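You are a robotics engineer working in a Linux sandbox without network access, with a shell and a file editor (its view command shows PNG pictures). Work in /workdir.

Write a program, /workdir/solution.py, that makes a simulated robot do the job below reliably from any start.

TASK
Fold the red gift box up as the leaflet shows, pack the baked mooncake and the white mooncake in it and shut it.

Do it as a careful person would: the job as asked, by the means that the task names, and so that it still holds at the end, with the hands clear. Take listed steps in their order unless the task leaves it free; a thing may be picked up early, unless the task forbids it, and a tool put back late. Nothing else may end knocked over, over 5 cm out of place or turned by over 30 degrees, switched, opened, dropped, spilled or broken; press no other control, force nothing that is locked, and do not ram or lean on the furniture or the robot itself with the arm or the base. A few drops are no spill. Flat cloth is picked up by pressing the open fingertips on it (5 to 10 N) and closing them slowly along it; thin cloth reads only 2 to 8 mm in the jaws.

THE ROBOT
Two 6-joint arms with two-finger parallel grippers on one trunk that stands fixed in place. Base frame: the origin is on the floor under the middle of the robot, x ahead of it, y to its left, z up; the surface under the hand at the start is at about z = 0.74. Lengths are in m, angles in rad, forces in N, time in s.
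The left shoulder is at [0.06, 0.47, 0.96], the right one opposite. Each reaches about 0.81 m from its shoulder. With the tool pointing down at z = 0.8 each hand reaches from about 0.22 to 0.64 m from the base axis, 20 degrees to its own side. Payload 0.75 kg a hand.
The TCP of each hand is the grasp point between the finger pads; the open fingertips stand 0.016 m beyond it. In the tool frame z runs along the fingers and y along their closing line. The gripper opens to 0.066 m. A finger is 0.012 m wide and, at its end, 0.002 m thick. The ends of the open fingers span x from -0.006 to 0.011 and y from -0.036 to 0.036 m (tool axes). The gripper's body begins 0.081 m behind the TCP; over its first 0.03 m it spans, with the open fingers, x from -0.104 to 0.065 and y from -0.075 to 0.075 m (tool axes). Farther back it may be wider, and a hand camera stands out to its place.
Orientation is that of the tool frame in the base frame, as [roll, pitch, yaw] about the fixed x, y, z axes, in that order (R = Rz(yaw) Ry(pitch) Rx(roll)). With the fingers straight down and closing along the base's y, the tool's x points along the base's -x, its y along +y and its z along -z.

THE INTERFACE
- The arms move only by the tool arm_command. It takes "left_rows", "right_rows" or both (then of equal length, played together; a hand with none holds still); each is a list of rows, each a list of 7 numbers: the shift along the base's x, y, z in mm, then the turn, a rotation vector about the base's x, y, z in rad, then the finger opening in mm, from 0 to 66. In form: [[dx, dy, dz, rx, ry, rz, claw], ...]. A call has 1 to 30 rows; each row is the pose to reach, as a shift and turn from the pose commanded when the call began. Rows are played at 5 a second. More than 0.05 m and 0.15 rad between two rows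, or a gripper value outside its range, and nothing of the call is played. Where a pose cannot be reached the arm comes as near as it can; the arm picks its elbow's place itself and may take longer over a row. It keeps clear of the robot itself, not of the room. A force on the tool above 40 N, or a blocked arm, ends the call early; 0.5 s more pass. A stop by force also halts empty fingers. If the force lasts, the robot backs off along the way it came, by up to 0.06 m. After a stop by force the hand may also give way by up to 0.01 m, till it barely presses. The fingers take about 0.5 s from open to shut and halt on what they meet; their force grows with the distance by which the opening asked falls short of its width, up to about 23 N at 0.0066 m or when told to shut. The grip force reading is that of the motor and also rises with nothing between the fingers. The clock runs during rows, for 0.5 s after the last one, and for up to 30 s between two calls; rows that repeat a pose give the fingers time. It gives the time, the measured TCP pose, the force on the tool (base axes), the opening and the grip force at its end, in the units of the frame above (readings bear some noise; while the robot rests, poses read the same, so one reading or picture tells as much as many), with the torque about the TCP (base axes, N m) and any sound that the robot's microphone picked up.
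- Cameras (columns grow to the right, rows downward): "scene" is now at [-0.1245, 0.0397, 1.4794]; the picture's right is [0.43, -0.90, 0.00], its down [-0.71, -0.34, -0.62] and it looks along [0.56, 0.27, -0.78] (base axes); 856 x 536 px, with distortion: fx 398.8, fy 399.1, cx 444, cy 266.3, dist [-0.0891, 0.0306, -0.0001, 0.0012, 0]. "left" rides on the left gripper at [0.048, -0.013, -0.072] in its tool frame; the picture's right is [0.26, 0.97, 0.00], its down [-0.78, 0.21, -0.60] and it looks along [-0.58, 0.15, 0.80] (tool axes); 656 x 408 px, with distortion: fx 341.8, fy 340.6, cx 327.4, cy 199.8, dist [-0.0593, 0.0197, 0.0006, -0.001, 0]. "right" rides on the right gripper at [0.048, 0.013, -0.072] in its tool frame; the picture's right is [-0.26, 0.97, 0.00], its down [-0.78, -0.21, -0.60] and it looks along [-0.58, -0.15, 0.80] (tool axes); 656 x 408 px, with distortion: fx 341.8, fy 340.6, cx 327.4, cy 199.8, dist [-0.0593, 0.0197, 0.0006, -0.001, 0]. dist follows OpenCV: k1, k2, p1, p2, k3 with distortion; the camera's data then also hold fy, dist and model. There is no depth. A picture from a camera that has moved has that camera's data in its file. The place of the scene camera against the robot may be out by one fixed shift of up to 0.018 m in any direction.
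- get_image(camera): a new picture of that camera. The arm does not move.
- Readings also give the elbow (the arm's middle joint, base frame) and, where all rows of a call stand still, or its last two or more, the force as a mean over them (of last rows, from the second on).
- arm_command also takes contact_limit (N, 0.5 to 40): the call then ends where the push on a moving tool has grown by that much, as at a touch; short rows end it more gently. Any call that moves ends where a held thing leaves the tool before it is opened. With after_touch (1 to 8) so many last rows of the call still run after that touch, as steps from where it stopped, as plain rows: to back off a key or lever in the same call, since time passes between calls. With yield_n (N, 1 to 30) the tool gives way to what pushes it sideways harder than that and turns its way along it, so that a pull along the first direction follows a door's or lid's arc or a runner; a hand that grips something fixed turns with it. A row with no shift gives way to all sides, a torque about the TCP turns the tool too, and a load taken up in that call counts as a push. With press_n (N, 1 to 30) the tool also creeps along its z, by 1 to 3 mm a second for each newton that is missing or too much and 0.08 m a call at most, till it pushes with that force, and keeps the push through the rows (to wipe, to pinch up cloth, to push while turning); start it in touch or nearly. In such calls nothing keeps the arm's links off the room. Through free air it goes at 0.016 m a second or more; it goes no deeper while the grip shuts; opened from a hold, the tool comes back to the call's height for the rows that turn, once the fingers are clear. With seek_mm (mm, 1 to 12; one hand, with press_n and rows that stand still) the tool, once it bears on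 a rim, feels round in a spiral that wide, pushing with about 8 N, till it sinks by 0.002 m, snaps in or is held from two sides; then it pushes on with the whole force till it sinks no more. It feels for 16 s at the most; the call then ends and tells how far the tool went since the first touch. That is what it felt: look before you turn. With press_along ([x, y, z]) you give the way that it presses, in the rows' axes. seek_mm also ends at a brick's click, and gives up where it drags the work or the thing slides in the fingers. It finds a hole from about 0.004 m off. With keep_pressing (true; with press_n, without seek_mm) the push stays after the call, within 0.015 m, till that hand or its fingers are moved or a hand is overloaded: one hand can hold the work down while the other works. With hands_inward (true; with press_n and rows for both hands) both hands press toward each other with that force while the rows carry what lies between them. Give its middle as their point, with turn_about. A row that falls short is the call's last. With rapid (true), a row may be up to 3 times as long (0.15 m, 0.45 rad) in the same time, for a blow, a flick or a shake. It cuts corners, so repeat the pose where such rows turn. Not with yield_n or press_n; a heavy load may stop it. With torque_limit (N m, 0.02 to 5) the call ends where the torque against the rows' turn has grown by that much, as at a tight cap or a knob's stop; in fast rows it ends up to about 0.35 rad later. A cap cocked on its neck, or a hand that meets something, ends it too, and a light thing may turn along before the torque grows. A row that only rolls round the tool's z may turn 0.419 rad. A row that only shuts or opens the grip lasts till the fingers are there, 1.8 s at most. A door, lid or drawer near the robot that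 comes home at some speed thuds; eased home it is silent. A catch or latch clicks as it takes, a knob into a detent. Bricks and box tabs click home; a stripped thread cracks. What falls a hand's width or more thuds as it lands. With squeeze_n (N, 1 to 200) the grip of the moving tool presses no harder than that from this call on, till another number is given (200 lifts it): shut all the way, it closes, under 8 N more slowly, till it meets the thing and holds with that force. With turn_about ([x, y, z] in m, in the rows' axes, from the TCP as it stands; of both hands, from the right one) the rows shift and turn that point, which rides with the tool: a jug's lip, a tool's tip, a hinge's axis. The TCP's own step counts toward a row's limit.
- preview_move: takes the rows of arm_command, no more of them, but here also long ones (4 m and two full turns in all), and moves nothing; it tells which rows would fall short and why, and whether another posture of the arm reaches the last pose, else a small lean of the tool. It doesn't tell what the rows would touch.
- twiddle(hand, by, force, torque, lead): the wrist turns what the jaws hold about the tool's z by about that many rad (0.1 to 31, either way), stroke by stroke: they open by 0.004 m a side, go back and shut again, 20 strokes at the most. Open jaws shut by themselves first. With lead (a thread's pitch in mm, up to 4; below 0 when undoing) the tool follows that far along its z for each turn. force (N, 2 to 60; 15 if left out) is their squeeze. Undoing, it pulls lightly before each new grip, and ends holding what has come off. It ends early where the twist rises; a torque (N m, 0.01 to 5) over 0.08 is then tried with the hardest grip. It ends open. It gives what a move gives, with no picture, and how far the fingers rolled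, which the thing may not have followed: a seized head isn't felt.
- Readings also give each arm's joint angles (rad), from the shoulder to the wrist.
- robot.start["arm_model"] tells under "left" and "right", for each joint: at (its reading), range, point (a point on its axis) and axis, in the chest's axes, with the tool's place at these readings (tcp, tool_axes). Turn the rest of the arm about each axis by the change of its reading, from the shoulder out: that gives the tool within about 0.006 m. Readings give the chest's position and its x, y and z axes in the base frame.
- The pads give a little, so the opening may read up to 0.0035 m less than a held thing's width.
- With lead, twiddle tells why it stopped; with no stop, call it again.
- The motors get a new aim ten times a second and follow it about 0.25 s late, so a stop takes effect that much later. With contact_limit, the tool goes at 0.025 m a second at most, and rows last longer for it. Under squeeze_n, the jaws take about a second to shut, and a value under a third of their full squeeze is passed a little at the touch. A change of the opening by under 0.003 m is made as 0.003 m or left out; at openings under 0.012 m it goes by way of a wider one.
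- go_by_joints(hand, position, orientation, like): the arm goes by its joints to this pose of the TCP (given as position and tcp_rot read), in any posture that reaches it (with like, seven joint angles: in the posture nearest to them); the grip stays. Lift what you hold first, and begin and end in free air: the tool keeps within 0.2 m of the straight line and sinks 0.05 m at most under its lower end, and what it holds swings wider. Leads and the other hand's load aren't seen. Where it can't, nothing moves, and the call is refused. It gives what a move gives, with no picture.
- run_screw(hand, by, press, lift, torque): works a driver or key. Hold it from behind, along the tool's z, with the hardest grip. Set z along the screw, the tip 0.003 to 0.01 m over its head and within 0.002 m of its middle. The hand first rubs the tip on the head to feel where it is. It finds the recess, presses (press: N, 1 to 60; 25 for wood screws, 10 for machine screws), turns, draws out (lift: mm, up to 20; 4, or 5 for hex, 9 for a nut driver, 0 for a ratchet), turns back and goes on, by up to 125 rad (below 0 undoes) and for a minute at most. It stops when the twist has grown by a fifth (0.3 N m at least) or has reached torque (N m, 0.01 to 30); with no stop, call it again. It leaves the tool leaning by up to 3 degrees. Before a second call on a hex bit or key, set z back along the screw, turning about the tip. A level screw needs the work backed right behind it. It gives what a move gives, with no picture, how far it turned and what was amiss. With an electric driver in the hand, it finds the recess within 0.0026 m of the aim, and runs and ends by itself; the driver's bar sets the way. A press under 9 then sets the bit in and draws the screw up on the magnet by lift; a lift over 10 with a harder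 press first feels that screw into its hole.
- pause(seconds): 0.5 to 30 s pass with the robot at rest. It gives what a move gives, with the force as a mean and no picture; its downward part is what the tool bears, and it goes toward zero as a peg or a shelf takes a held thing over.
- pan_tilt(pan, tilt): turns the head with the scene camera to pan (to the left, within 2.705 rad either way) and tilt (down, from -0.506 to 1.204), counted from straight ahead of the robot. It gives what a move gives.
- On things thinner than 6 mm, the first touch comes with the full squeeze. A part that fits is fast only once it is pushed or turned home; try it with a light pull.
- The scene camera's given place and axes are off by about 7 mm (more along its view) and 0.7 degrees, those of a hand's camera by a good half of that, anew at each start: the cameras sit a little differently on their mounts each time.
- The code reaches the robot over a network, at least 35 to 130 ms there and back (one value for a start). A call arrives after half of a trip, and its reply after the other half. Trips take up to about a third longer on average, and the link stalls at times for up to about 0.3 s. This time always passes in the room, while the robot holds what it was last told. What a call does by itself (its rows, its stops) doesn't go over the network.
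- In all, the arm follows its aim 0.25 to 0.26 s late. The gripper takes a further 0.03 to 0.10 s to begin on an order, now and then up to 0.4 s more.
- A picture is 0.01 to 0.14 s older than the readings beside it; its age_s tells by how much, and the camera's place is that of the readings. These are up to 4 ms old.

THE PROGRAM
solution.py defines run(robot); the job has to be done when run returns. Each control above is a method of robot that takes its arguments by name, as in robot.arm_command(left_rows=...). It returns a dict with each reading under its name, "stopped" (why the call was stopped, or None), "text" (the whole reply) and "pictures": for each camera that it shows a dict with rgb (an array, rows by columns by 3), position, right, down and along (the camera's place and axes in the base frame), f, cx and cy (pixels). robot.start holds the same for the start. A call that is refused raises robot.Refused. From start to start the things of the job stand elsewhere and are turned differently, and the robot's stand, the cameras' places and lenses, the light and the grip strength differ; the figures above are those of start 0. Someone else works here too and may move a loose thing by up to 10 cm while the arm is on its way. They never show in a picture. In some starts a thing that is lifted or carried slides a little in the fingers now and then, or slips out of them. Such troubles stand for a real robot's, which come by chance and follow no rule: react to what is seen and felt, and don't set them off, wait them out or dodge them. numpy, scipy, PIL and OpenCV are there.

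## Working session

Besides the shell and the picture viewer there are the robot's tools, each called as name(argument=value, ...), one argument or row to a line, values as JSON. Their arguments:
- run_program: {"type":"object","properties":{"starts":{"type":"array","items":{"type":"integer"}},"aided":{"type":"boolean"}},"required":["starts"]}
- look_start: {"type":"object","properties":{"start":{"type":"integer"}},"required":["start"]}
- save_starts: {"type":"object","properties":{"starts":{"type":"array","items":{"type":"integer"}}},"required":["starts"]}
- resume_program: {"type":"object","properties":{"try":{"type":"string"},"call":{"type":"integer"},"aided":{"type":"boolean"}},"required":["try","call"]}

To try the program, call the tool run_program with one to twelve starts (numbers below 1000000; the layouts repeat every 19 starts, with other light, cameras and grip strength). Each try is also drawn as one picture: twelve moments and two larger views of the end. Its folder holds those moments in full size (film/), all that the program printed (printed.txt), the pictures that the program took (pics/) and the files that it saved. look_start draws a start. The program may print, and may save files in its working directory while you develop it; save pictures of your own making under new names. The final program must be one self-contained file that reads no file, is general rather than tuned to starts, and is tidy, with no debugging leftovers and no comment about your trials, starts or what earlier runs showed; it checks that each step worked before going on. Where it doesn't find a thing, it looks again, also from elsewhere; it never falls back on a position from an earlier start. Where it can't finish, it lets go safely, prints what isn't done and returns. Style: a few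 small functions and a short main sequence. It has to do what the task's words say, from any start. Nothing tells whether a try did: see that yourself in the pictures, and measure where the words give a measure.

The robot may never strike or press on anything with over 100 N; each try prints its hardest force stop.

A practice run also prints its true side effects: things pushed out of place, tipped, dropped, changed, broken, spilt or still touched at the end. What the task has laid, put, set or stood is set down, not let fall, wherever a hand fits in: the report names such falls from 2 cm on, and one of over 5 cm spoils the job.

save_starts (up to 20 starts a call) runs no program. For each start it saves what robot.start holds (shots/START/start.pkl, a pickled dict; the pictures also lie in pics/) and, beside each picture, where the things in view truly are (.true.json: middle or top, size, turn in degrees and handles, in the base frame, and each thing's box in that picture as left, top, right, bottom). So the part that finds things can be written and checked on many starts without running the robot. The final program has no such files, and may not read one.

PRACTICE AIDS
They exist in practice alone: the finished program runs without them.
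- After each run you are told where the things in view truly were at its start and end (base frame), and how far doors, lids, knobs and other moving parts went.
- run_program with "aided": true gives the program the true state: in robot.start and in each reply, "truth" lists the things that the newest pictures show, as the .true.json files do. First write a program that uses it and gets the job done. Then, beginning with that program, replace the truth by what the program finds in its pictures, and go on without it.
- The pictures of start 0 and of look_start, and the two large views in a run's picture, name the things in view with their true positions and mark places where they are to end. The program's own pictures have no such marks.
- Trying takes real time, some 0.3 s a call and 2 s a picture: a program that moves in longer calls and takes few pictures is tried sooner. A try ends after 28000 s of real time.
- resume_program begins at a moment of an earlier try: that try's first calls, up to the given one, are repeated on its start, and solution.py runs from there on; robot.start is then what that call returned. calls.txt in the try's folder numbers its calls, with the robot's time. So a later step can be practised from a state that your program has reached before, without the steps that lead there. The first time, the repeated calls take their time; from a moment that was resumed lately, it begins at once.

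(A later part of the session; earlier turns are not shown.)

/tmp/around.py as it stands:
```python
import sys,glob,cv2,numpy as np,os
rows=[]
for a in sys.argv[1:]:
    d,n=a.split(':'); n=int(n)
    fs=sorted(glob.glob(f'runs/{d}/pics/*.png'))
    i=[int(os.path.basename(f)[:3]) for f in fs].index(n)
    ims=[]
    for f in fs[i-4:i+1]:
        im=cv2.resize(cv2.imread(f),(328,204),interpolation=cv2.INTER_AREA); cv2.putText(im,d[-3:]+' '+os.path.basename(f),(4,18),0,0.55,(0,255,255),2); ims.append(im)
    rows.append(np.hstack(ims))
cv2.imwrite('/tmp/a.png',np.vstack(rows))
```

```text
start 143: the program ran to its end; ended at 1443 s after 697 calls; force stops 0; side effects: none; picture: runs/126_start143/film.png
truly, at the start (base frame, m): red gift box middle [0.44, 0.232, 0.741], turned -90.0 degrees; baked mooncake middle [0.429, 0.013, 0.755], turned 80.0 degrees; red gift box inside top [0.441, 0.232, 0.743], turned -90.0 degrees; white mooncake middle [0.443, -0.114, 0.755], turned 51.0 degrees; red gift box right front ear middle [0.362, 0.126, 0.741], turned to -0.0 degrees (shut 90.0, open 0.0); red gift box right side middle [0.439, 0.125, 0.741], turned to -0.0 degrees (shut 90.0, open 0.0); red gift box wall top middle [0.334, 0.233, 0.741], turned to -0.0 degrees (shut 90.0, open 0.0); red gift box inner wall middle [0.305, 0.233, 0.741], turned to -0.0 degrees (shut 90.0, open 0.0); red gift box front wall middle [0.362, 0.233, 0.741], turned to -0.0 degrees (shut 90.0, open 0.0); red gift box left front ear middle [0.363, 0.34, 0.741], turned to -0.0 degrees (shut 90.0, open 0.0); red gift box right back ear middle [0.516, 0.125, 0.741], turned to 0.0 degrees (shut 90.0, open 0.0); red gift box left side middle [0.44, 0.339, 0.741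], turned to -0.0 degrees (shut 90.0, open 0.0); altar set leaflet middle [0.641, -0.18, 0.873], turned 90.0 degrees; red gift box back wall middle [0.517, 0.232, 0.741], turned to -0.0 degrees (shut 90.0, open 0.0); red gift box left back ear middle [0.517, 0.339, 0.741], turned to 0.0 degrees (shut 90.0, open 0.0); red gift box right lid wing middle [0.591, 0.137, 0.741], turned to 0.0 degrees (shut 90.0, open 0.0)
truly, at the end (base frame, m): red gift box middle [0.414, -0.069, 0.741], turned 2.0 degrees; red gift box wall top middle [0.415, -0.118, 0.793], turned to 80.8 degrees (shut 90.0, open 0.0); red gift box front wall middle [0.415, -0.121, 0.767], turned to 89.5 degrees (shut 90.0, open 0.0); red gift box inner wall middle [0.415, -0.114, 0.768], turned to 98.3 degrees (shut 90.0, open 0.0); red gift box left side middle [0.332, -0.071, 0.767], turned to 90.4 degrees (shut 90.0, open 0.0); red gift box left lid wing middle [0.337, -0.066, 0.773], turned to 91.9 degrees (shut 90.0, open 0.0); red gift box lid flap middle [0.415, -0.109, 0.767], turned to 84.9 degrees (shut 90.0, open 0.0); red gift box lid middle [0.414, -0.062, 0.79], turned to 94.8 degrees (shut 90.0, open 0.0); red gift box left back ear middle [0.36, -0.022, 0.767], turned to 89.5 degrees (shut 90.0, open 0.0); red gift box back wall middle [0.412, -0.016, 0.767], turned to 87.7 degrees (shut 90.0, open 0.0); red gift box right lid wing middle [0.489, -0.062, 0.773], turned to 94.8 degrees (shut 90.0, open 0.0); red gift box right side middle [0.495, -0.067, 0.767], turned to 90.4 degrees (shut 90.0, open 0.0); red gift box right back ear middle [0.465, -0.019, 0.767], turned to 89.5 degrees (shut 90.0, open 0.0); altar set leaflet middle [0.641, -0.18, 0.873], turned 90.0 degrees; gift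 box leaflet middle [0.642, 0.578, 0.873], turned -93.0 degrees
truly, parts that move: red gift box right front ear turns from 90 (shut) to 0 (open) degrees: -0 at the start, -77.4 to 167 on the way, 89.6 at the end; red gift box right side turns from 90 (shut) to 0 (open) degrees: -0 at the start, -0 to 160.7 on the way, 90.4 at the end; red gift box wall top turns from 90 (shut) to 0 (open) degrees: -0 at the start, -0.1 to 98.3 on the way, 80.8 at the end; red gift box inner wall turns from 90 (shut) to 0 (open) degrees: -0 at the start, -1.4 to 109 on the way, 98.3 at the end; red gift box front wall turns from 90 (shut) to 0 (open) degrees: -0 at the start, -0.1 to 90.6 on the way, 89.5 at the end; red gift box left front ear turns from 90 (shut) to 0 (open) degrees: -0 at the start, -70.7 to 167.5 on the way, 89.6 at the end; red gift box right back ear turns from 90 (shut) to 0 (open) degrees: 0 at the start, -77.4 to 166.9 on the way, 89.5 at the end; red gift box left side turns from 90 (shut) to 0 (open) degrees: -0 at the start, -0 to 158.6 on the way, 90.4 at the end

start 144: the program ran to its end; ended at 1744 s after 838 calls; force stops 0; side effects: none; picture: runs/126_start144/film.png
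truly, at the start (base frame, m): red gift box middle [0.384, 0.244, 0.741], turned 144.0 degrees; baked mooncake middle [0.442, -0.091, 0.755], turned -170.0 degrees; red gift box inside top [0.383, 0.243, 0.743], turned 144.0 degrees; white mooncake middle [0.365, -0.066, 0.755], turned 91.0 degrees; red gift box back wall middle [0.338, 0.182, 0.741], turned to -0.0 degrees (shut 90.0, open 0.0); red gift box front wall middle [0.429, 0.306, 0.741], turned to -0.0 degrees (shut 90.0, open 0.0); red gift box right side middle [0.297, 0.308, 0.741], turned to -0.0 degrees (shut 90.0, open 0.0); red gift box left side middle [0.47, 0.181, 0.741], turned to -0.0 degrees (shut 90.0, open 0.0); red gift box wall top middle [0.447, 0.33, 0.741], turned to -0.0 degrees (shut 90.0, open 0.0); red gift box right back ear middle [0.252, 0.246, 0.741], turned to 0.0 degrees (shut 90.0, open 0.0); red gift box left back ear middle [0.424, 0.119, 0.741], turned to 0.0 degrees (shut 90.0, open 0.0); red gift box left lid wing middle [0.37, 0.066, 0.741], turned to 0.0 degrees (shut 90.0, open 0.0); red gift box lid middle [0.295, 0.124, 0.741], turned to -0.0 degrees (shut 90.0, open 0.0); red gift box right front ear middle [0.343, 0.37, 0.741], turned to -0.0 degrees (shut 90.0, open 0.0); red gift box left front ear middle [0.516, 0.243, 0.741], turned to -0.0 degrees (shut 90.0, open 0.0); red gift box inner wall middle [0.463, 0.353, 0.741], turned to -0.0 degrees (shut 90.0, open 0.0)
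truly, at the end (base frame, m): red gift box middle [0.399, -0.069, 0.741], turned -1.0 degrees; red gift box wall top middle [0.398, -0.118, 0.793], turned to 90.0 degrees (shut 90.0, open 0.0); red gift box front wall middle [0.398, -0.121, 0.767], turned to 89.4 degrees (shut 90.0, open 0.0); red gift box inner wall middle [0.398, -0.114, 0.767], turned to 89.2 degrees (shut 90.0, open 0.0); red gift box lid flap middle [0.398, -0.11, 0.771], turned to 86.8 degrees (shut 90.0, open 0.0); red gift box left lid wing middle [0.323, -0.064, 0.775], turned to 93.0 degrees (shut 90.0, open 0.0); red gift box left side middle [0.317, -0.069, 0.767], turned to 90.2 degrees (shut 90.0, open 0.0); red gift box lid middle [0.399, -0.062, 0.792], turned to 92.9 degrees (shut 90.0, open 0.0); red gift box left back ear middle [0.346, -0.02, 0.767], turned to 89.5 degrees (shut 90.0, open 0.0); red gift box right lid wing middle [0.474, -0.065, 0.775], turned to 95.1 degrees (shut 90.0, open 0.0); red gift box right side middle [0.48, -0.07, 0.767], turned to 90.4 degrees (shut 90.0, open 0.0); red gift box back wall middle [0.399, -0.017, 0.767], turned to 87.5 degrees (shut 90.0, open 0.0); altar set leaflet middle [0.641, -0.18, 0.873], turned 90.0 degrees; gift box leaflet middle [0.649, 0.58, 0.873], turned -90.0 degrees
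truly, parts that move: red gift box back wall turns from 90 (shut) to 0 (open) degrees: -0 at the start, -0.1 to 90.5 on the way, 87.5 at the end; red gift box front wall turns from 90 (shut) to 0 (open) degrees: -0 at the start, -0.2 to 90.5 on the way, 89.4 at the end; red gift box right side turns from 90 (shut) to 0 (open) degrees: -0 at the start, -0 to 160.7 on the way, 90.4 at the end; red gift box left side turns from 90 (shut) to 0 (open) degrees: -0 at the start, -0 to 159 on the way, 90.2 at the end; red gift box wall top turns from 90 (shut) to 0 (open) degrees: -0 at the start, -0.1 to 98 on the way, 90 at the end; red gift box right back ear turns from 90 (shut) to 0 (open) degrees: 0 at the start, -77.5 to 167.6 on the way, 89.5 at the end; red gift box left back ear turns from 90 (shut) to 0 (open) degrees: 0 at the start, -72.1 to 161.3 on the way, 89.5 at the end; red gift box left lid wing turns from 90 (shut) to 0 (open) degrees: 0 at the start, 0 to 169.3 on the way, 93 at the end

start 145: the program ran to its end; ended at 1427 s after 685 calls; force stops 0; side effects: none; picture: runs/126_start145/film.png
truly, at the start (base frame, m): red gift box middle [0.429, 0.289, 0.741], turned -61.0 degrees; baked mooncake middle [0.534, 0.003, 0.755], turned 86.0 degrees; red gift box inside top [0.43, 0.29, 0.743], turned -61.0 degrees; white mooncake middle [0.384, -0.065, 0.755], turned -170.0 degrees; red gift box left side middle [0.377, 0.382, 0.741], turned to -0.0 degrees (shut 90.0, open 0.0); red gift box left front ear middle [0.309, 0.344, 0.741], turned to -0.0 degrees (shut 90.0, open 0.0); red gift box front wall middle [0.361, 0.251, 0.741], turned to -0.0 degrees (shut 90.0, open 0.0); red gift box left back ear middle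 [0.444, 0.42, 0.741], turned to 0.0 degrees (shut 90.0, open 0.0); red gift box back wall middle [0.496, 0.326, 0.741], turned to -0.0 degrees (shut 90.0, open 0.0); red gift box wall top middle [0.336, 0.237, 0.741], turned to -0.0 degrees (shut 90.0, open 0.0); red gift box inner wall middle [0.311, 0.223, 0.741], turned to -0.0 degrees (shut 90.0, open 0.0); red gift box left lid wing middle [0.515, 0.445, 0.741], turned to 0.0 degrees (shut 90.0, open 0.0); red gift box right side middle [0.481, 0.195, 0.741], turned to -0.0 degrees (shut 90.0, open 0.0); red gift box lid middle [0.559, 0.362, 0.741], turned to -0.0 degrees (shut 90.0, open 0.0); red gift box right front ear middle [0.414, 0.157, 0.741], turned to -0.0 degrees (shut 90.0, open 0.0); red gift box right back ear middle [0.548, 0.233, 0.741], turned to 0.0 degrees (shut 90.0, open 0.0)
truly, at the end (base frame, m): red gift box middle [0.404, -0.07, 0.741], turned 2.0 degrees; red gift box wall top middle [0.406, -0.118, 0.793], turned to 88.8 degrees (shut 90.0, open 0.0); red gift box front wall middle [0.406, -0.121, 0.767], turned to 89.4 degrees (shut 90.0, open 0.0); red gift box inner wall middle [0.405, -0.114, 0.767], turned to 90.4 degrees (shut 90.0, open 0.0); red gift box lid flap middle [0.405, -0.11, 0.765], turned to 83.4 degrees (shut 90.0, open 0.0); red gift box left side middle [0.323, -0.072, 0.767], turned to 90.8 degrees (shut 90.0, open 0.0); red gift box left lid wing middle [0.328, -0.066, 0.772], turned to 92.3 degrees (shut 90.0, open 0.0); red gift box lid middle [0.404, -0.063, 0.789], turned to 96.3 degrees (shut 90.0, open 0.0); red gift box left back ear middle [0.35, -0.023, 0.767], turned to 89.5 degrees (shut 90.0, open 0.0); red gift box back wall middle [0.402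, -0.017, 0.767], turned to 87.8 degrees (shut 90.0, open 0.0); red gift box right lid wing middle [0.479, -0.061, 0.772], turned to 96.4 degrees (shut 90.0, open 0.0); red gift box right side middle [0.485, -0.067, 0.767], turned to 90.8 degrees (shut 90.0, open 0.0); red gift box right back ear middle [0.455, -0.019, 0.767], turned to 89.5 degrees (shut 90.0, open 0.0)
truly, parts that move: red gift box left side turns from 90 (shut) to 0 (open) degrees: -0 at the start, -0 to 159 on the way, 90.8 at the end; red gift box left front ear turns from 90 (shut) to 0 (open) degrees: -0 at the start, -72.1 to 164.8 on the way, 89.6 at the end; red gift box front wall turns from 90 (shut) to 0 (open) degrees: -0 at the start, -0.2 to 90.6 on the way, 89.4 at the end; red gift box left back ear turns from 90 (shut) to 0 (open) degrees: 0 at the start, -72 to 162.6 on the way, 89.5 at the end; red gift box back wall turns from 90 (shut) to 0 (open) degrees: -0 at the start, -0.3 to 90.5 on the way, 87.8 at the end; red gift box wall top turns from 90 (shut) to 0 (open) degrees: -0 at the start, -0.1 to 98.5 on the way, 88.8 at the end; red gift box inner wall turns from 90 (shut) to 0 (open) degrees: -0 at the start, -1.5 to 110 on the way, 90.4 at the end; red gift box left lid wing turns from 90 (shut) to 0 (open) degrees: 0 at the start, -4.5 to 161.6 on the way, 92.3 at the end

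start 146: the program ran to its end; ended at 1582 s after 766 calls; force stops 0; side effects: none; picture: runs/126_start146/film.png
truly, at the start (base frame, m): red gift box middle [0.569, 0.347, 0.741], turned 71.0 degrees; baked mooncake middle [0.463, 0.074, 0.755], turned -168.0 degrees; red gift box inside top [0.567, 0.348, 0.743], turned 71.0 degrees; white mooncake middle [0.389, -0.032, 0.755], turned 44.0 degrees; red gift box lid flap middle [0.364, 0.419, 0.741], turned to -0.0 degrees (shut 90.0, open 0.0); red gift box lid middle [0.428, 0.396, 0.741], turned to -0.0 degrees (shut 90.0, open 0.0); red gift box right lid wing middle [0.457, 0.486, 0.741], turned to 0.0 degrees (shut 90.0, open 0.0); red gift box back wall middle [0.496, 0.373, 0.741], turned to -0.0 degrees (shut 90.0, open 0.0); red gift box left lid wing middle [0.395, 0.308, 0.741], turned to 0.0 degrees (shut 90.0, open 0.0); red gift box right back ear middle [0.531, 0.474, 0.741], turned to 0.0 degrees (shut 90.0, open 0.0); red gift box left back ear middle [0.461, 0.271, 0.741], turned to 0.0 degrees (shut 90.0, open 0.0); red gift box right side middle [0.604, 0.449, 0.741], turned to -0.0 degrees (shut 90.0, open 0.0); red gift box left side middle [0.534, 0.246, 0.741], turned to -0.0 degrees (shut 90.0, open 0.0); red gift box front wall middle [0.642, 0.322, 0.741], turned to -0.0 degrees (shut 90.0, open 0.0); red gift box right front ear middle [0.677, 0.423, 0.741], turned to -0.0 degrees (shut 90.0, open 0.0); red gift box wall top middle [0.669, 0.312, 0.741], turned to -0.0 degrees (shut 90.0, open 0.0)
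truly, at the end (base frame, m): red gift box middle [0.413, -0.086, 0.741], turned 1.0 degrees; red gift box wall top middle [0.414, -0.134, 0.792], turned to 91.4 degrees (shut 90.0, open 0.0); red gift box front wall middle [0.414, -0.137, 0.767], turned to 89.4 degrees (shut 90.0, open 0.0); red gift box inner wall middle [0.414, -0.13, 0.767], turned to 87.8 degrees (shut 90.0, open 0.0); red gift box lid flap middle [0.413, -0.126, 0.765], turned to 83.4 degrees (shut 90.0, open 0.0); red gift box left side middle [0.332, -0.087, 0.767], turned to 90.4 degrees (shut 90.0, open 0.0); red gift box left lid wing middle [0.337, -0.081, 0.772], turned to 93.5 degrees (shut 90.0, open 0.0); red gift box lid middle [0.413, -0.079, 0.789], turned to 96.2 degrees (shut 90.0, open 0.0); red gift box left back ear middle [0.359, -0.038, 0.767], turned to 89.5 degrees (shut 90.0, open 0.0); red gift box back wall middle [0.412, -0.033, 0.767], turned to 87.8 degrees (shut 90.0, open 0.0); red gift box right lid wing middle [0.488, -0.079, 0.772], turned to 97.3 degrees (shut 90.0, open 0.0); red gift box right side middle [0.494, -0.084, 0.767], turned to 90.4 degrees (shut 90.0, open 0.0); red gift box right back ear middle [0.465, -0.036, 0.767], turned to 89.5 degrees (shut 90.0, open 0.0)
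truly, parts that move: red gift box lid flap turns from 90 (shut) to 0 (open) degrees: -0 at the start, -0 to 116.9 on the way, 83.4 at the end; red gift box lid turns from 90 (shut) to 0 (open) degrees: -0 at the start, -0.3 to 96.2 on the way, 96.2 at the end; red gift box right lid wing turns from 90 (shut) to 0 (open) degrees: 0 at the start, 0 to 172 on the way, 97.3 at the end; red gift box back wall turns from 90 (shut) to 0 (open) degrees: -0 at the start, -0.6 to 90.5 on the way, 87.8 at the end; red gift box left lid wing turns from 90 (shut) to 0 (open) degrees: 0 at the start, -4.3 to 165.1 on the way, 93.5 at the end; red gift box right back ear turns from 90 (shut) to 0 (open) degrees: 0 at the start, -64.8 to 166.6 on the way, 89.5 at the end; red gift box left back ear turns from 90 (shut) to 0 (open) degrees: 0 at the start, -73.3 to 162 on the way, 89.5 at the end; red gift box right side turns from 90 (shut) to 0 (open) degrees: -0 at the start, -0 to 158.5 on the way, 90.4 at the end

start 147: the program ran to its end; ended at 1397 s after 685 calls; force stops 0; side effects: none; picture: runs/126_start147/film.png
truly, at the start (base frame, m): red gift box middle [0.4, 0.253, 0.741], turned -84.0 degrees; baked mooncake middle [0.474, 0.043, 0.755], turned 11.0 degrees; red gift box inside top [0.402, 0.253, 0.743], turned -84.0 degrees; white mooncake middle [0.444, -0.14, 0.755], turned -34.0 degrees; red gift box left side middle [0.39, 0.359, 0.741], turned to -0.0 degrees (shut 90.0, open 0.0); red gift box left back ear middle [0.466, 0.366, 0.741], turned to 0.0 degrees (shut 90.0, open 0.0); red gift box left front ear middle [0.313, 0.352, 0.741], turned to -0.0 degrees (shut 90.0, open 0.0); red gift box back wall middle [0.477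, 0.26, 0.741], turned to -0.0 degrees (shut 90.0, open 0.0); red gift box left lid wing middle [0.542, 0.361, 0.741], turned to 0.0 degrees (shut 90.0, open 0.0); red gift box front wall middle [0.323, 0.245, 0.741], turned to -0.0 degrees (shut 90.0, open 0.0); red gift box right front ear middle [0.333, 0.139, 0.741], turned to -0.0 degrees (shut 90.0, open 0.0); red gift box wall top middle [0.295, 0.242, 0.741], turned to -0.0 degrees (shut 90.0, open 0.0); red gift box right side middle [0.411, 0.146, 0.741], turned to -0.0 degrees (shut 90.0, open 0.0); red gift box lid middle [0.549, 0.267, 0.741], turned to -0.0 degrees (shut 90.0, open 0.0); red gift box inner wall middle [0.266, 0.24, 0.741], turned to -0.0 degrees (shut 90.0, open 0.0); red gift box right back ear middle [0.487, 0.153, 0.741], turned to 0.0 degrees (shut 90.0, open 0.0)
truly, at the end (base frame, m): red gift box middle [0.404, -0.067, 0.741], turned 3.0 degrees; red gift box wall top middle [0.407, -0.115, 0.793], turned to 81.7 degrees (shut 90.0, open 0.0); red gift box front wall middle [0.407, -0.118, 0.767], turned to 89.5 degrees (shut 90.0, open 0.0); red gift box inner wall middle [0.407, -0.111, 0.768], turned to 97.4 degrees (shut 90.0, open 0.0); red gift box lid flap middle [0.406, -0.107, 0.765], turned to 83.5 degrees (shut 90.0, open 0.0); red gift box left side middle [0.324, -0.071, 0.767], turned to 91.3 degrees (shut 90.0, open 0.0); red gift box left lid wing middle [0.328, -0.065, 0.772], turned to 93.5 degrees (shut 90.0, open 0.0); red gift box lid middle [0.404, -0.06, 0.789], turned to 96.1 degrees (shut 90.0, open 0.0); red gift box back wall middle [0.402, -0.014, 0.767], turned to 87.8 degrees (shut 90.0, open 0.0); red gift box right lid wing middle [0.479, -0.057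, 0.772], turned to 95.0 degrees (shut 90.0, open 0.0); red gift box right side middle [0.485, -0.063, 0.767], turned to 90.7 degrees (shut 90.0, open 0.0); red gift box right back ear middle [0.454, -0.016, 0.767], turned to 89.8 degrees (shut 90.0, open 0.0); altar set leaflet middle [0.641, -0.13, 0.873], turned 90.0 degrees; gift box leaflet middle [0.628, 0.618, 0.873], turned -94.0 degrees
truly, parts that move: red gift box left side turns from 90 (shut) to 0 (open) degrees: -0 at the start, -0 to 159.5 on the way, 91.3 at the end; red gift box left back ear turns from 90 (shut) to 0 (open) degrees: 0 at the start, -73.6 to 165.9 on the way, 90.1 at the end; red gift box left front ear turns from 90 (shut) to 0 (open) degrees: -0 at the start, -73.7 to 167 on the way, 89.6 at the end; red gift box back wall turns from 90 (shut) to 0 (open) degrees: -0 at the start, -0.4 to 90.6 on the way, 87.8 at the end; red gift box left lid wing turns from 90 (shut) to 0 (open) degrees: 0 at the start, 0 to 163.7 on the way, 93.5 at the end; red gift box front wall turns from 90 (shut) to 0 (open) degrees: -0 at the start, -0.1 to 90.5 on the way, 89.5 at the end; red gift box right front ear turns from 90 (shut) to 0 (open) degrees: -0 at the start, -76.7 to 164.5 on the way, 89.6 at the end; red gift box wall top turns from 90 (shut) to 0 (open) degrees: -0 at the start, -0 to 97.2 on the way, 81.7 at the end

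start 148: the program ran to its end; ended at 1487 s after 747 calls; force stops 0; side effects: none; picture: runs/126_start148/film.png
truly, at the start (base frame, m): red gift box middle [0.422, 0.168, 0.741], turned -74.0 degrees; baked mooncake middle [0.483, -0.116, 0.755], turned 177.0 degrees; red gift box inside top [0.423, 0.168, 0.743], turned -74.0 degrees; white mooncake middle [0.385, -0.075, 0.755], turned 59.0 degrees; red gift box wall top middle [0.32, 0.138, 0.741], turned to -0.0 degrees (shut 90.0, open 0.0); red gift box front wall middle [0.347, 0.146, 0.741], turned to -0.0 degrees (shut 90.0, open 0.0); red gift box inner wall middle [0.292, 0.13, 0.741], turned to -0.0 degrees (shut 90.0, open 0.0); red gift box left front ear middle [0.317, 0.249, 0.741], turned to -0.0 degrees (shut 90.0, open 0.0); red gift box right front ear middle [0.377, 0.043, 0.741], turned to -0.0 degrees (shut 90.0, open 0.0); red gift box left side middle [0.391, 0.271, 0.741], turned to -0.0 degrees (shut 90.0, open 0.0); red gift box right side middle [0.452, 0.065, 0.741], turned to -0.0 degrees (shut 90.0, open 0.0); red gift box back wall middle [0.496, 0.19, 0.741], turned to -0.0 degrees (shut 90.0, open 0.0); red gift box left back ear middle [0.465, 0.292, 0.741], turned to 0.0 degrees (shut 90.0, open 0.0); red gift box right back ear middle [0.525, 0.087, 0.741], turned to 0.0 degrees (shut 90.0, open 0.0); red gift box lid middle [0.565, 0.21, 0.741], turned to -0.0 degrees (shut 90.0, open 0.0); red gift box left lid wing middle [0.54, 0.301, 0.741], turned to 0.0 degrees (shut 90.0, open 0.0)
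truly, at the end (base frame, m): red gift box middle [0.413, -0.077, 0.741], turned -2.0 degrees; red gift box wall top middle [0.411, -0.126, 0.793], turned to 88.3 degrees (shut 90.0, open 0.0); red gift box front wall middle [0.411, -0.129, 0.767], turned to 89.4 degrees (shut 90.0, open 0.0); red gift box inner wall middle [0.412, -0.122, 0.768], turned to 90.9 degrees (shut 90.0, open 0.0); red gift box lid flap middle [0.412, -0.117, 0.765], turned to 83.3 degrees (shut 90.0, open 0.0); red gift box left side middle [0.332, -0.074, 0.767], turned to 90.4 degrees (shut 90.0, open 0.0); red gift box left lid wing middle [0.337, -0.068, 0.772], turned to 91.9 degrees (shut 90.0, open 0.0); red gift box lid middle [0.414, -0.07, 0.789], turned to 96.3 degrees (shut 90.0, open 0.0); red gift box left back ear middle [0.363, -0.027, 0.767], turned to 89.5 degrees (shut 90.0, open 0.0); red gift box right lid wing middle [0.488, -0.074, 0.772], turned to 97.0 degrees (shut 90.0, open 0.0); red gift box back wall middle [0.415, -0.025, 0.767], turned to 87.8 degrees (shut 90.0, open 0.0); red gift box right side middle [0.495, -0.08, 0.767], turned to 90.5 degrees (shut 90.0, open 0.0); red gift box right back ear middle [0.468, -0.031, 0.767], turned to 89.5 degrees (shut 90.0, open 0.0); altar set leaflet middle [0.691, -0.23, 0.873], turned 90.0 degrees; gift box leaflet middle [0.694, 0.522, 0.873], turned -90.0 degrees
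truly, parts that move: red gift box wall top turns from 90 (shut) to 0 (open) degrees: -0 at the start, -0.1 to 98.4 on the way, 88.3 at the end; red gift box front wall turns from 90 (shut) to 0 (open) degrees: -0 at the start, -1.6 to 90.6 on the way, 89.4 at the end; red gift box inner wall turns from 90 (shut) to 0 (open) degrees: -0 at the start, -1.8 to 109 on the way, 90.9 at the end; red gift box left front ear turns from 90 (shut) to 0 (open) degrees: -0 at the start, -53.9 to 164.3 on the way, 89.6 at the end; red gift box right front ear turns from 90 (shut) to 0 (open) degrees: -0 at the start, -70.6 to 168.6 on the way, 89.6 at the end; red gift box left side turns from 90 (shut) to 0 (open) degrees: -0 at the start, -0 to 154.8 on the way, 90.4 at the end; red gift box right side turns from 90 (shut) to 0 (open) degrees: -0 at the start, -0 to 158.5 on the way, 90.5 at the end; red gift box back wall turns from 90 (shut) to 0 (open) degrees: -0 at the start, -0.2 to 90.5 on the way, 87.8 at the end

start 149: the program ran to its end; ended at 1382 s after 667 calls; force stops 0; side effects: none; picture: runs/126_start149/film.png
truly, at the start (base frame, m): red gift box middle [0.441, 0.205, 0.741], turned -12.0 degrees; baked mooncake middle [0.414, -0.091, 0.755], turned -27.0 degrees; red gift box inside top [0.441, 0.207, 0.743], turned -12.0 degrees; white mooncake middle [0.461, -0.22, 0.755], turned -89.0 degrees; red gift box front wall middle [0.425, 0.13, 0.741], turned to -0.0 degrees (shut 90.0, open 0.0); red gift box back wall middle [0.457, 0.281, 0.741], turned to -0.0 degrees (shut 90.0, open 0.0); red gift box left side middle [0.336, 0.228, 0.741], turned to -0.0 degrees (shut 90.0, open 0.0); red gift box wall top middle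 [0.419, 0.101, 0.741], turned to -0.0 degrees (shut 90.0, open 0.0); red gift box left front ear middle [0.32, 0.152, 0.741], turned to -0.0 degrees (shut 90.0, open 0.0); red gift box left back ear middle [0.353, 0.303, 0.741], turned to 0.0 degrees (shut 90.0, open 0.0); red gift box right side middle [0.546, 0.182, 0.741], turned to -0.0 degrees (shut 90.0, open 0.0); red gift box inner wall middle [0.413, 0.074, 0.741], turned to -0.0 degrees (shut 90.0, open 0.0); red gift box right front ear middle [0.529, 0.107, 0.741], turned to -0.0 degrees (shut 90.0, open 0.0); red gift box right back ear middle [0.562, 0.258, 0.741], turned to 0.0 degrees (shut 90.0, open 0.0); red gift box lid middle [0.473, 0.351, 0.741], turned to -0.0 degrees (shut 90.0, open 0.0); red gift box left lid wing middle [0.381, 0.373, 0.741], turned to 0.0 degrees (shut 90.0, open 0.0)
truly, at the end (base frame, m): red gift box middle [0.401, -0.075, 0.741], turned 0.0 degrees; red gift box wall top middle [0.401, -0.123, 0.793], turned to 87.4 degrees (shut 90.0, open 0.0); red gift box front wall middle [0.401, -0.127, 0.767], turned to 89.4 degrees (shut 90.0, open 0.0); red gift box inner wall middle [0.401, -0.119, 0.768], turned to 91.8 degrees (shut 90.0, open 0.0); red gift box lid flap middle [0.401, -0.115, 0.766], turned to 83.9 degrees (shut 90.0, open 0.0); red gift box left side middle [0.32, -0.074, 0.767], turned to 90.3 degrees (shut 90.0, open 0.0); red gift box left lid wing middle [0.325, -0.068, 0.772], turned to 93.9 degrees (shut 90.0, open 0.0); red gift box lid middle [0.401, -0.068, 0.79], turned to 95.8 degrees (shut 90.0, open 0.0); red gift box left back ear middle [0.349, -0.026, 0.767], turned to 89.5 degrees (shut 90.0, open 0.0); red gift box right lid wing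 middle [0.476, -0.07, 0.772], turned to 97.8 degrees (shut 90.0, open 0.0); red gift box back wall middle [0.402, -0.022, 0.767], turned to 87.8 degrees (shut 90.0, open 0.0); red gift box right side middle [0.482, -0.075, 0.767], turned to 90.4 degrees (shut 90.0, open 0.0); red gift box right back ear middle [0.454, -0.027, 0.767], turned to 89.5 degrees (shut 90.0, open 0.0); altar set leaflet middle [0.691, -0.23, 0.873], turned 90.0 degrees; gift box leaflet middle [0.699, 0.53, 0.873], turned -90.0 degrees
truly, parts that move: red gift box front wall turns from 90 (shut) to 0 (open) degrees: -0 at the start, -0.1 to 90.6 on the way, 89.4 at the end; red gift box back wall turns from 90 (shut) to 0 (open) degrees: -0 at the start, -0.2 to 90.5 on the way, 87.8 at the end; red gift box left side turns from 90 (shut) to 0 (open) degrees: -0 at the start, -0 to 158.7 on the way, 90.3 at the end; red gift box wall top turns from 90 (shut) to 0 (open) degrees: -0 at the start, -0.1 to 97.9 on the way, 87.4 at the end; red gift box left front ear turns from 90 (shut) to 0 (open) degrees: -0 at the start, -71.1 to 164.3 on the way, 89.6 at the end; red gift box left back ear turns from 90 (shut) to 0 (open) degrees: 0 at the start, -71.1 to 160.6 on the way, 89.5 at the end; red gift box right side turns from 90 (shut) to 0 (open) degrees: -0 at the start, -0 to 160.5 on the way, 90.4 at the end; red gift box inner wall turns from 90 (shut) to 0 (open) degrees: -0 at the start, -1 to 109.5 on the way, 91.8 at the end

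start 150: the program ran to its end; ended at 1514 s after 743 calls; force stops 0; side effects: none; picture: runs/126_start150/film.png
truly, at the start (base frame, m): red gift box middle [0.415, 0.246, 0.741], turned 156.0 degrees; baked mooncake middle [0.45, -0.065, 0.755], turned -84.0 degrees; red gift box inside top [0.414, 0.244, 0.743], turned 156.0 degrees; white mooncake middle [0.451, -0.201, 0.755], turned 5.0 degrees; red gift box front wall middle [0.446, 0.317, 0.741], turned to -0.0 degrees (shut 90.0, open 0.0); red gift box wall top middle [0.458, 0.343, 0.741], turned to -0.0 degrees (shut 90.0, open 0.0); red gift box inner wall middle [0.47, 0.369, 0.741], turned to -0.0 degrees (shut 90.0, open 0.0); red gift box left front ear middle [0.544, 0.273, 0.741], turned to -0.0 degrees (shut 90.0, open 0.0); red gift box right front ear middle [0.349, 0.36, 0.741], turned to -0.0 degrees (shut 90.0, open 0.0); red gift box left side middle [0.513, 0.202, 0.741], turned to -0.0 degrees (shut 90.0, open 0.0); red gift box lid flap middle [0.327, 0.048, 0.741], turned to -0.0 degrees (shut 90.0, open 0.0); red gift box right side middle [0.317, 0.29, 0.741], turned to -0.0 degrees (shut 90.0, open 0.0); red gift box back wall middle [0.383, 0.175, 0.741], turned to -0.0 degrees (shut 90.0, open 0.0); red gift box left lid wing middle [0.439, 0.069, 0.741], turned to 0.0 degrees (shut 90.0, open 0.0); red gift box left back ear middle [0.481, 0.132, 0.741], turned to 0.0 degrees (shut 90.0, open 0.0); red gift box lid middle [0.354, 0.11, 0.741], turned to -0.0 degrees (shut 90.0, open 0.0)
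truly, at the end (base frame, m): red gift box middle [0.401, -0.078, 0.741], turned 0.0 degrees; red gift box wall top middle [0.401, -0.127, 0.793], turned to 87.4 degrees (shut 90.0, open 0.0); red gift box front wall middle [0.401, -0.13, 0.767], turned to 89.4 degrees (shut 90.0, open 0.0); red gift box inner wall middle [0.401, -0.123, 0.768], turned to 91.8 degrees (shut 90.0, open 0.0); red gift box lid flap middle [0.401, -0.118, 0.766], turned to 84.0 degrees (shut 90.0, open 0.0); red gift box left side middle [0.32, -0.078, 0.767], turned to 90.4 degrees (shut 90.0, open 0.0); red gift box left lid wing middle [0.325, -0.072, 0.772], turned to 90.7 degrees (shut 90.0, open 0.0); red gift box lid middle [0.401, -0.071, 0.79], turned to 95.6 degrees (shut 90.0, open 0.0); red gift box left back ear middle [0.349, -0.03, 0.767], turned to 89.5 degrees (shut 90.0, open 0.0); red gift box back wall middle [0.401, -0.025, 0.767], turned to 87.7 degrees (shut 90.0, open 0.0); red gift box right lid wing middle [0.477, -0.072, 0.772], turned to 95.4 degrees (shut 90.0, open 0.0); red gift box right side middle [0.483, -0.078, 0.767], turned to 90.4 degrees (shut 90.0, open 0.0); red gift box right back ear middle [0.454, -0.03, 0.767], turned to 89.5 degrees (shut 90.0, open 0.0); altar set leaflet middle [0.641, -0.18, 0.873], turned 90.0 degrees; gift box leaflet middle [0.648, 0.58, 0.873], turned -90.0 degrees
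truly, parts that move: red gift box front wall turns from 90 (shut) to 0 (open) degrees: -0 at the start, -0.2 to 90.6 on the way, 89.4 at the end; red gift box wall top turns from 90 (shut) to 0 (open) degrees: -0 at the start, -0.1 to 98.4 on the way, 87.4 at the end; red gift box inner wall turns from 90 (shut) to 0 (open) degrees: -0 at the start, -1.5 to 110.1 on the way, 91.8 at the end; red gift box left front ear turns from 90 (shut) to 0 (open) degrees: -0 at the start, -74.5 to 167.7 on the way, 89.6 at the end; red gift box right front ear turns from 90 (shut) to 0 (open) degrees: -0 at the start, -76.6 to 167.7 on the way, 89.6 at the end; red gift box left side turns from 90 (shut) to 0 (open) degrees: -0 at the start, -0 to 159.8 on the way, 90.4 at the end; red gift box lid flap turns from 90 (shut) to 0 (open) degrees: -0 at the start, -0 to 107.4 on the way, 84 at the end; red gift box right side turns from 90 (shut) to 0 (open) degrees: -0 at the start, -0 to 160.4 on the way, 90.4 at the end

start 151: the program ran to its end; ended at 1439 s after 708 calls; force stops 0; side effects: none; picture: runs/126_start151/film.png
truly, at the start (base frame, m): red gift box middle [0.5, 0.283, 0.741], turned -74.0 degrees; baked mooncake middle [0.466, 0.067, 0.755], turned -120.0 degrees; red gift box inside top [0.502, 0.284, 0.743], turned -74.0 degrees; white mooncake middle [0.364, 0.069, 0.755], turned 90.0 degrees; red gift box left front ear middle [0.396, 0.365, 0.741], turned to -0.0 degrees (shut 90.0, open 0.0); red gift box left side middle [0.471, 0.386, 0.741], turned to -0.0 degrees (shut 90.0, open 0.0); red gift box wall top middle [0.398, 0.254, 0.741], turned to -0.0 degrees (shut 90.0, open 0.0); red gift box front wall middle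 [0.426, 0.262, 0.741], turned to -0.0 degrees (shut 90.0, open 0.0); red gift box inner wall middle [0.371, 0.246, 0.741], turned to -0.0 degrees (shut 90.0, open 0.0); red gift box left back ear middle [0.545, 0.407, 0.741], turned to 0.0 degrees (shut 90.0, open 0.0); red gift box right front ear middle [0.456, 0.159, 0.741], turned to -0.0 degrees (shut 90.0, open 0.0); red gift box back wall middle [0.575, 0.305, 0.741], turned to -0.0 degrees (shut 90.0, open 0.0); red gift box left lid wing middle [0.62, 0.416, 0.741], turned to 0.0 degrees (shut 90.0, open 0.0); red gift box right side middle [0.53, 0.18, 0.741], turned to -0.0 degrees (shut 90.0, open 0.0); red gift box lid middle [0.644, 0.325, 0.741], turned to -0.0 degrees (shut 90.0, open 0.0); gift box leaflet middle [0.655, 0.678, 0.873], turned -89.0 degrees
truly, at the end (base frame, m): red gift box middle [0.408, -0.066, 0.741], turned 0.0 degrees; red gift box wall top middle [0.408, -0.115, 0.793], turned to 87.1 degrees (shut 90.0, open 0.0); red gift box front wall middle [0.408, -0.118, 0.767], turned to 89.4 degrees (shut 90.0, open 0.0); red gift box inner wall middle [0.408, -0.111, 0.768], turned to 92.1 degrees (shut 90.0, open 0.0); red gift box lid flap middle [0.408, -0.107, 0.77], turned to 86.3 degrees (shut 90.0, open 0.0); red gift box left side middle [0.327, -0.066, 0.767], turned to 90.4 degrees (shut 90.0, open 0.0); red gift box left lid wing middle [0.332, -0.061, 0.774], turned to 93.5 degrees (shut 90.0, open 0.0); red gift box lid middle [0.408, -0.059, 0.792], turned to 93.4 degrees (shut 90.0, open 0.0); red gift box left back ear middle [0.356, -0.018, 0.767], turned to 90.4 degrees (shut 90.0, open 0.0); red gift box right lid wing middle [0.483, -0.062, 0.774], turned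 to 96.7 degrees (shut 90.0, open 0.0); red gift box back wall middle [0.408, -0.014, 0.767], turned to 87.7 degrees (shut 90.0, open 0.0); red gift box right side middle [0.489, -0.067, 0.767], turned to 90.5 degrees (shut 90.0, open 0.0); red gift box right back ear middle [0.461, -0.018, 0.767], turned to 90.2 degrees (shut 90.0, open 0.0)
truly, parts that move: red gift box left front ear turns from 90 (shut) to 0 (open) degrees: -0 at the start, -69 to 167.5 on the way, 89.6 at the end; red gift box left side turns from 90 (shut) to 0 (open) degrees: -0 at the start, -0 to 158 on the way, 90.4 at the end; red gift box wall top turns from 90 (shut) to 0 (open) degrees: -0 at the start, -0.1 to 98.2 on the way, 87.1 at the end; red gift box front wall turns from 90 (shut) to 0 (open) degrees: -0 at the start, -0.1 to 90.6 on the way, 89.4 at the end; red gift box inner wall turns from 90 (shut) to 0 (open) degrees: -0 at the start, -1.2 to 109.7 on the way, 92.1 at the end; red gift box left back ear turns from 90 (shut) to 0 (open) degrees: 0 at the start, -68.9 to 164.4 on the way, 90.4 at the end; red gift box right front ear turns from 90 (shut) to 0 (open) degrees: -0 at the start, -77.4 to 167.9 on the way, 89.6 at the end; red gift box back wall turns from 90 (shut) to 0 (open) degrees: -0 at the start, -0.1 to 90.6 on the way, 87.7 at the end
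```

```bash
cd /workdir; cat /tmp/last.py; for d in runs/126_start*; do echo $d scenes: $(ls $d/pics/*_scene.png | xargs -n1 basename | cut -d_ -f1 | tr '\n' ' ') last: $(ls $d/pics/*.png | xargs -n1 basename | cut -d_ -f1 | sort -n | tail -1) printed: $(wc -c < $d/printed.txt); done; cmp solution.py runs/126_start140/solution.py && echo same; python3 /tmp/last.py 126
```

```text
import sys,glob,cv2,numpy as np
run=sys.argv[1]; rows=[]
for d in sorted(glob.glob(f'runs/{run}_start*')):
    fs=[f for f in sorted(glob.glob(d+'/pics/*.png')) if 'scene' not in f][-6:]
    ims=[cv2.resize(cv2.imread(f),(240,149),interpolation=cv2.INTER_AREA) for f in fs]
    cv2.putText(ims[0],d.split('start')[1],(4,18),0,0.6,(0,255,255),2)
    rows.append(np.hstack(ims))
cv2.imwrite('/tmp/a.png',np.vstack(rows))
runs/126_start140 scenes: 000 003 684 last: 771 printed: 0
runs/126_start141 scenes: 000 003 last: 722 printed: 0
runs/126_start142 scenes: 000 003 last: 822 printed: 0
runs/126_start143 scenes: 000 003 last: 756 printed: 0
runs/126_start144 scenes: 000 003 507 last: 897 printed: 0
runs/126_start145 scenes: 000 003 last: 742 printed: 0
runs/126_start146 scenes: 000 003 721 last: 825 printed: 0
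runs/126_start147 scenes: 000 003 last: 742 printed: 0
runs/126_start148 scenes: 000 003 last: 807 printed: 0
runs/126_start149 scenes: 000 003 last: 726 printed: 0
runs/126_start150 scenes: 000 003 last: 802 printed: 0
runs/126_start151 scenes: 000 003 last: 766 printed: 0
same
```

View /tmp/a.png

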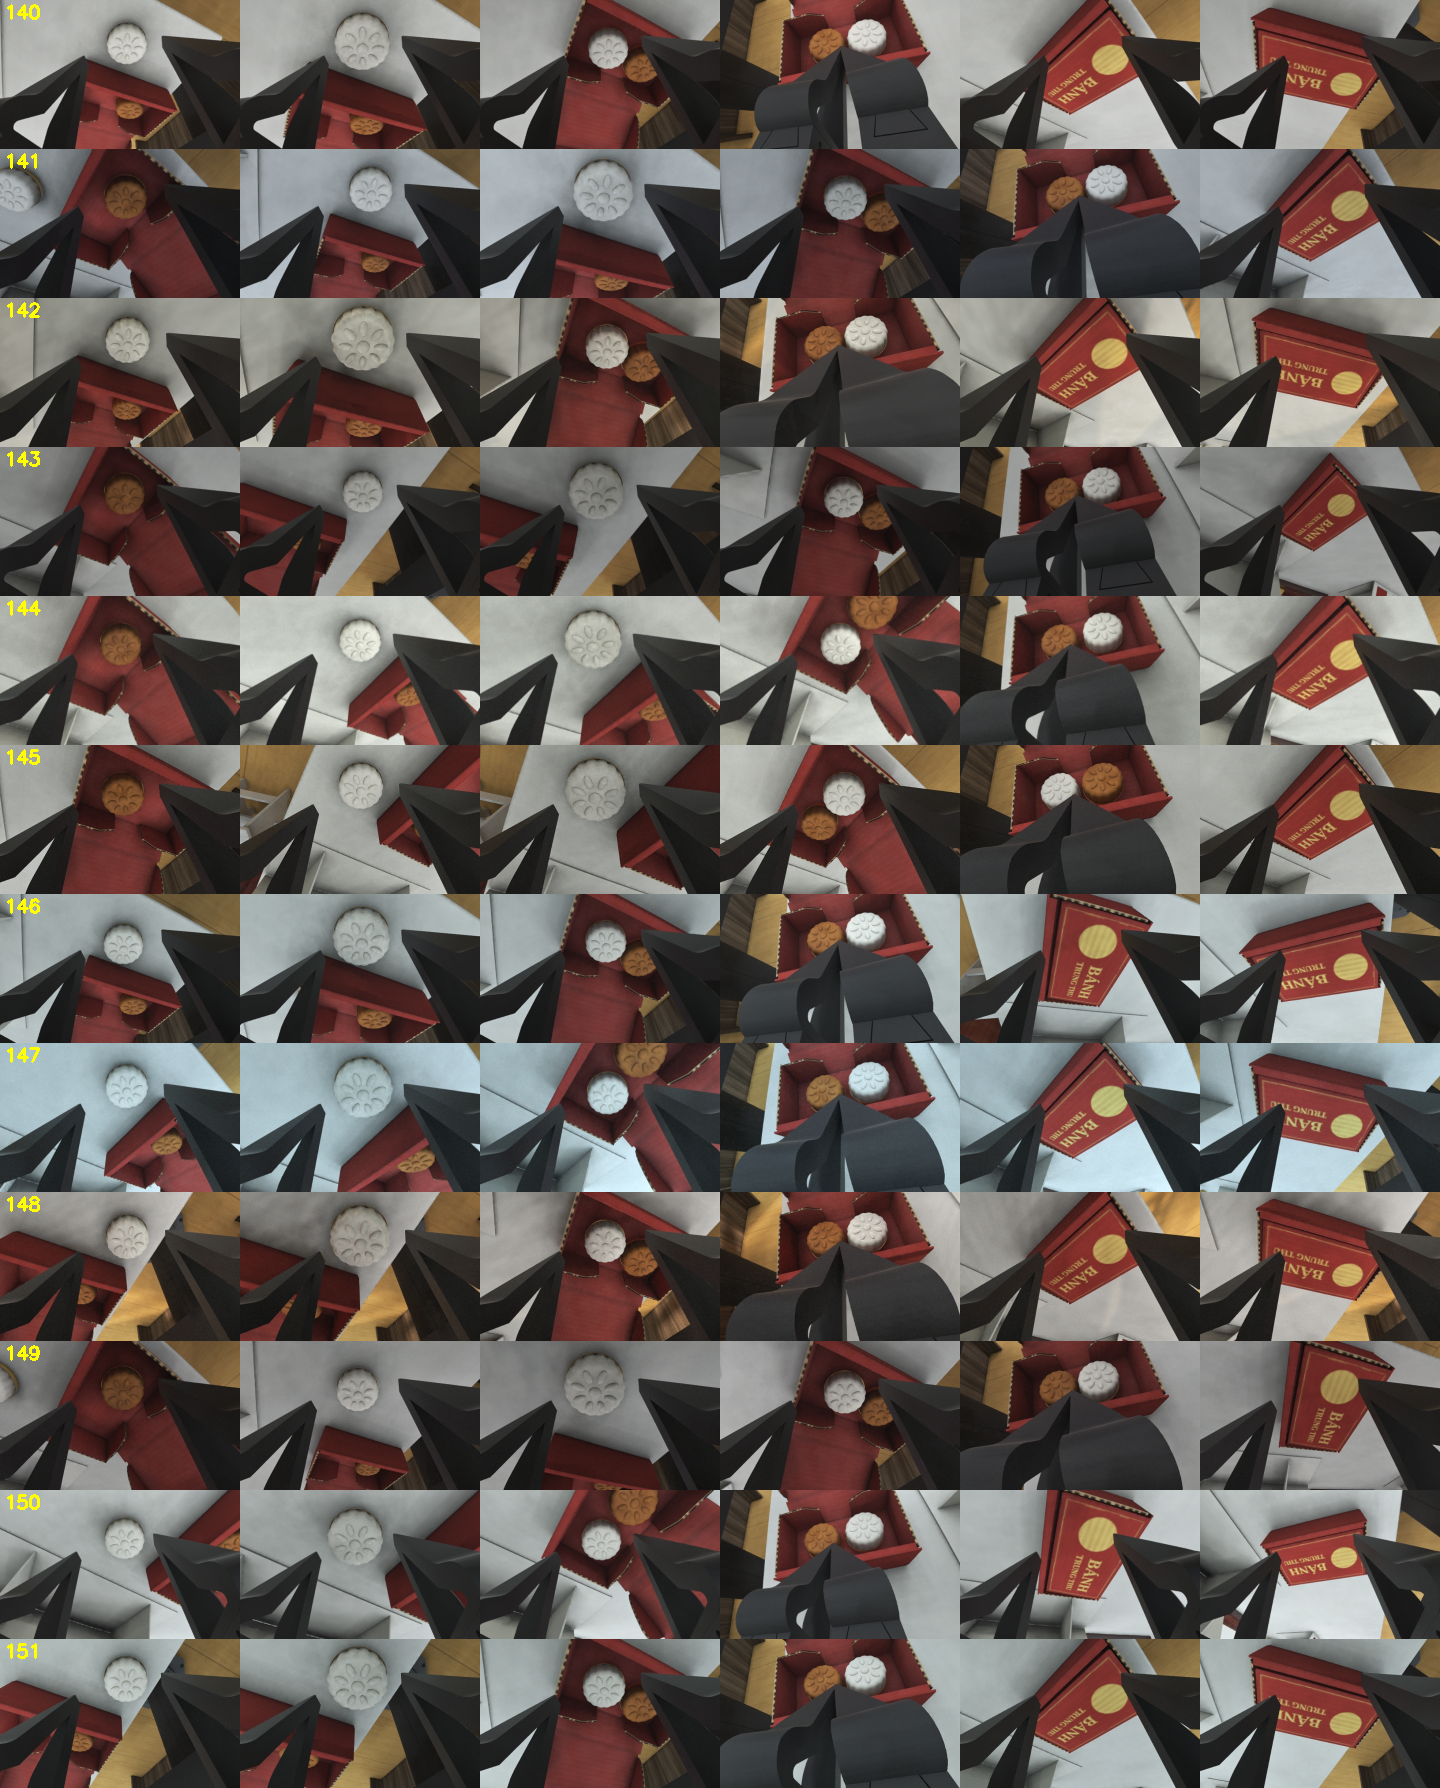

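```bash
cd /workdir; python3 /tmp/around.py 126_start140:684 126_start144:507 126_start146:721; grep -nE "#D|open\(|pickle|truth|start [0-9]|trial" solution.py | head; wc -l solution.py
```

```text
1969 solution.py
```

View /tmp/a.png

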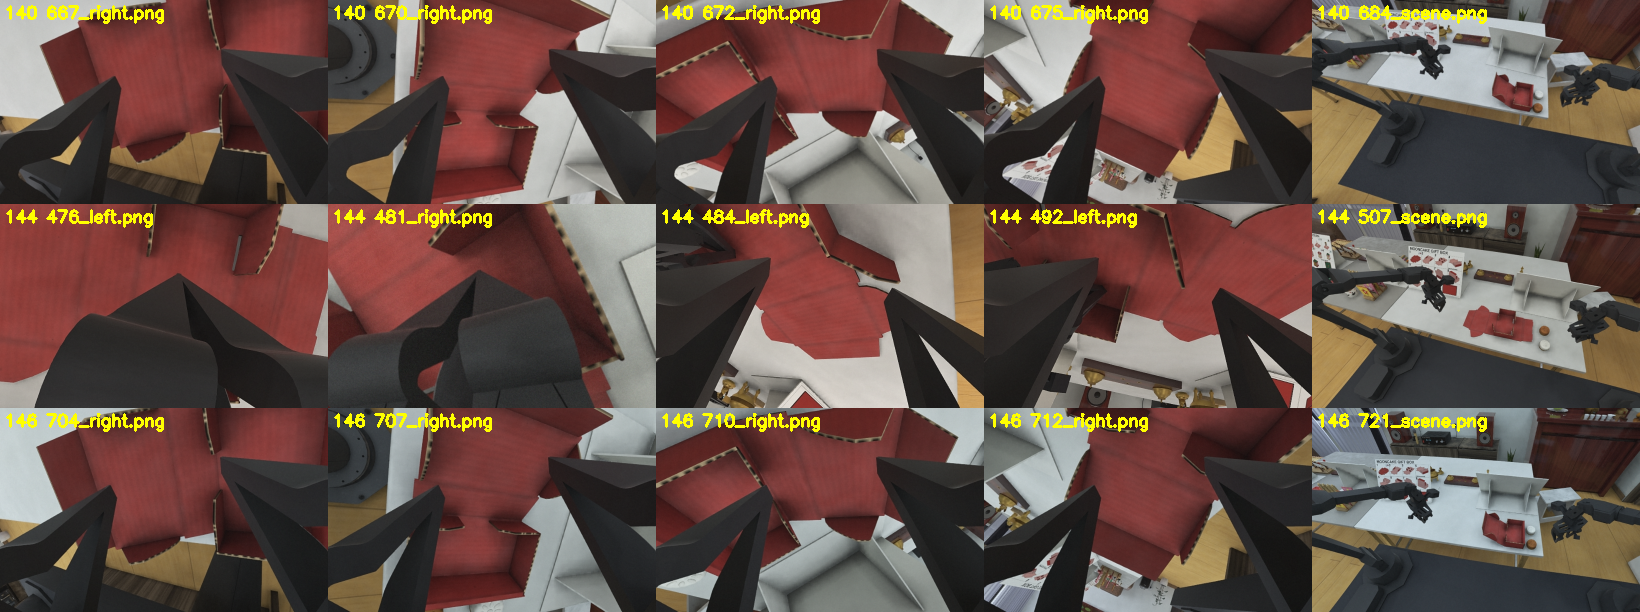

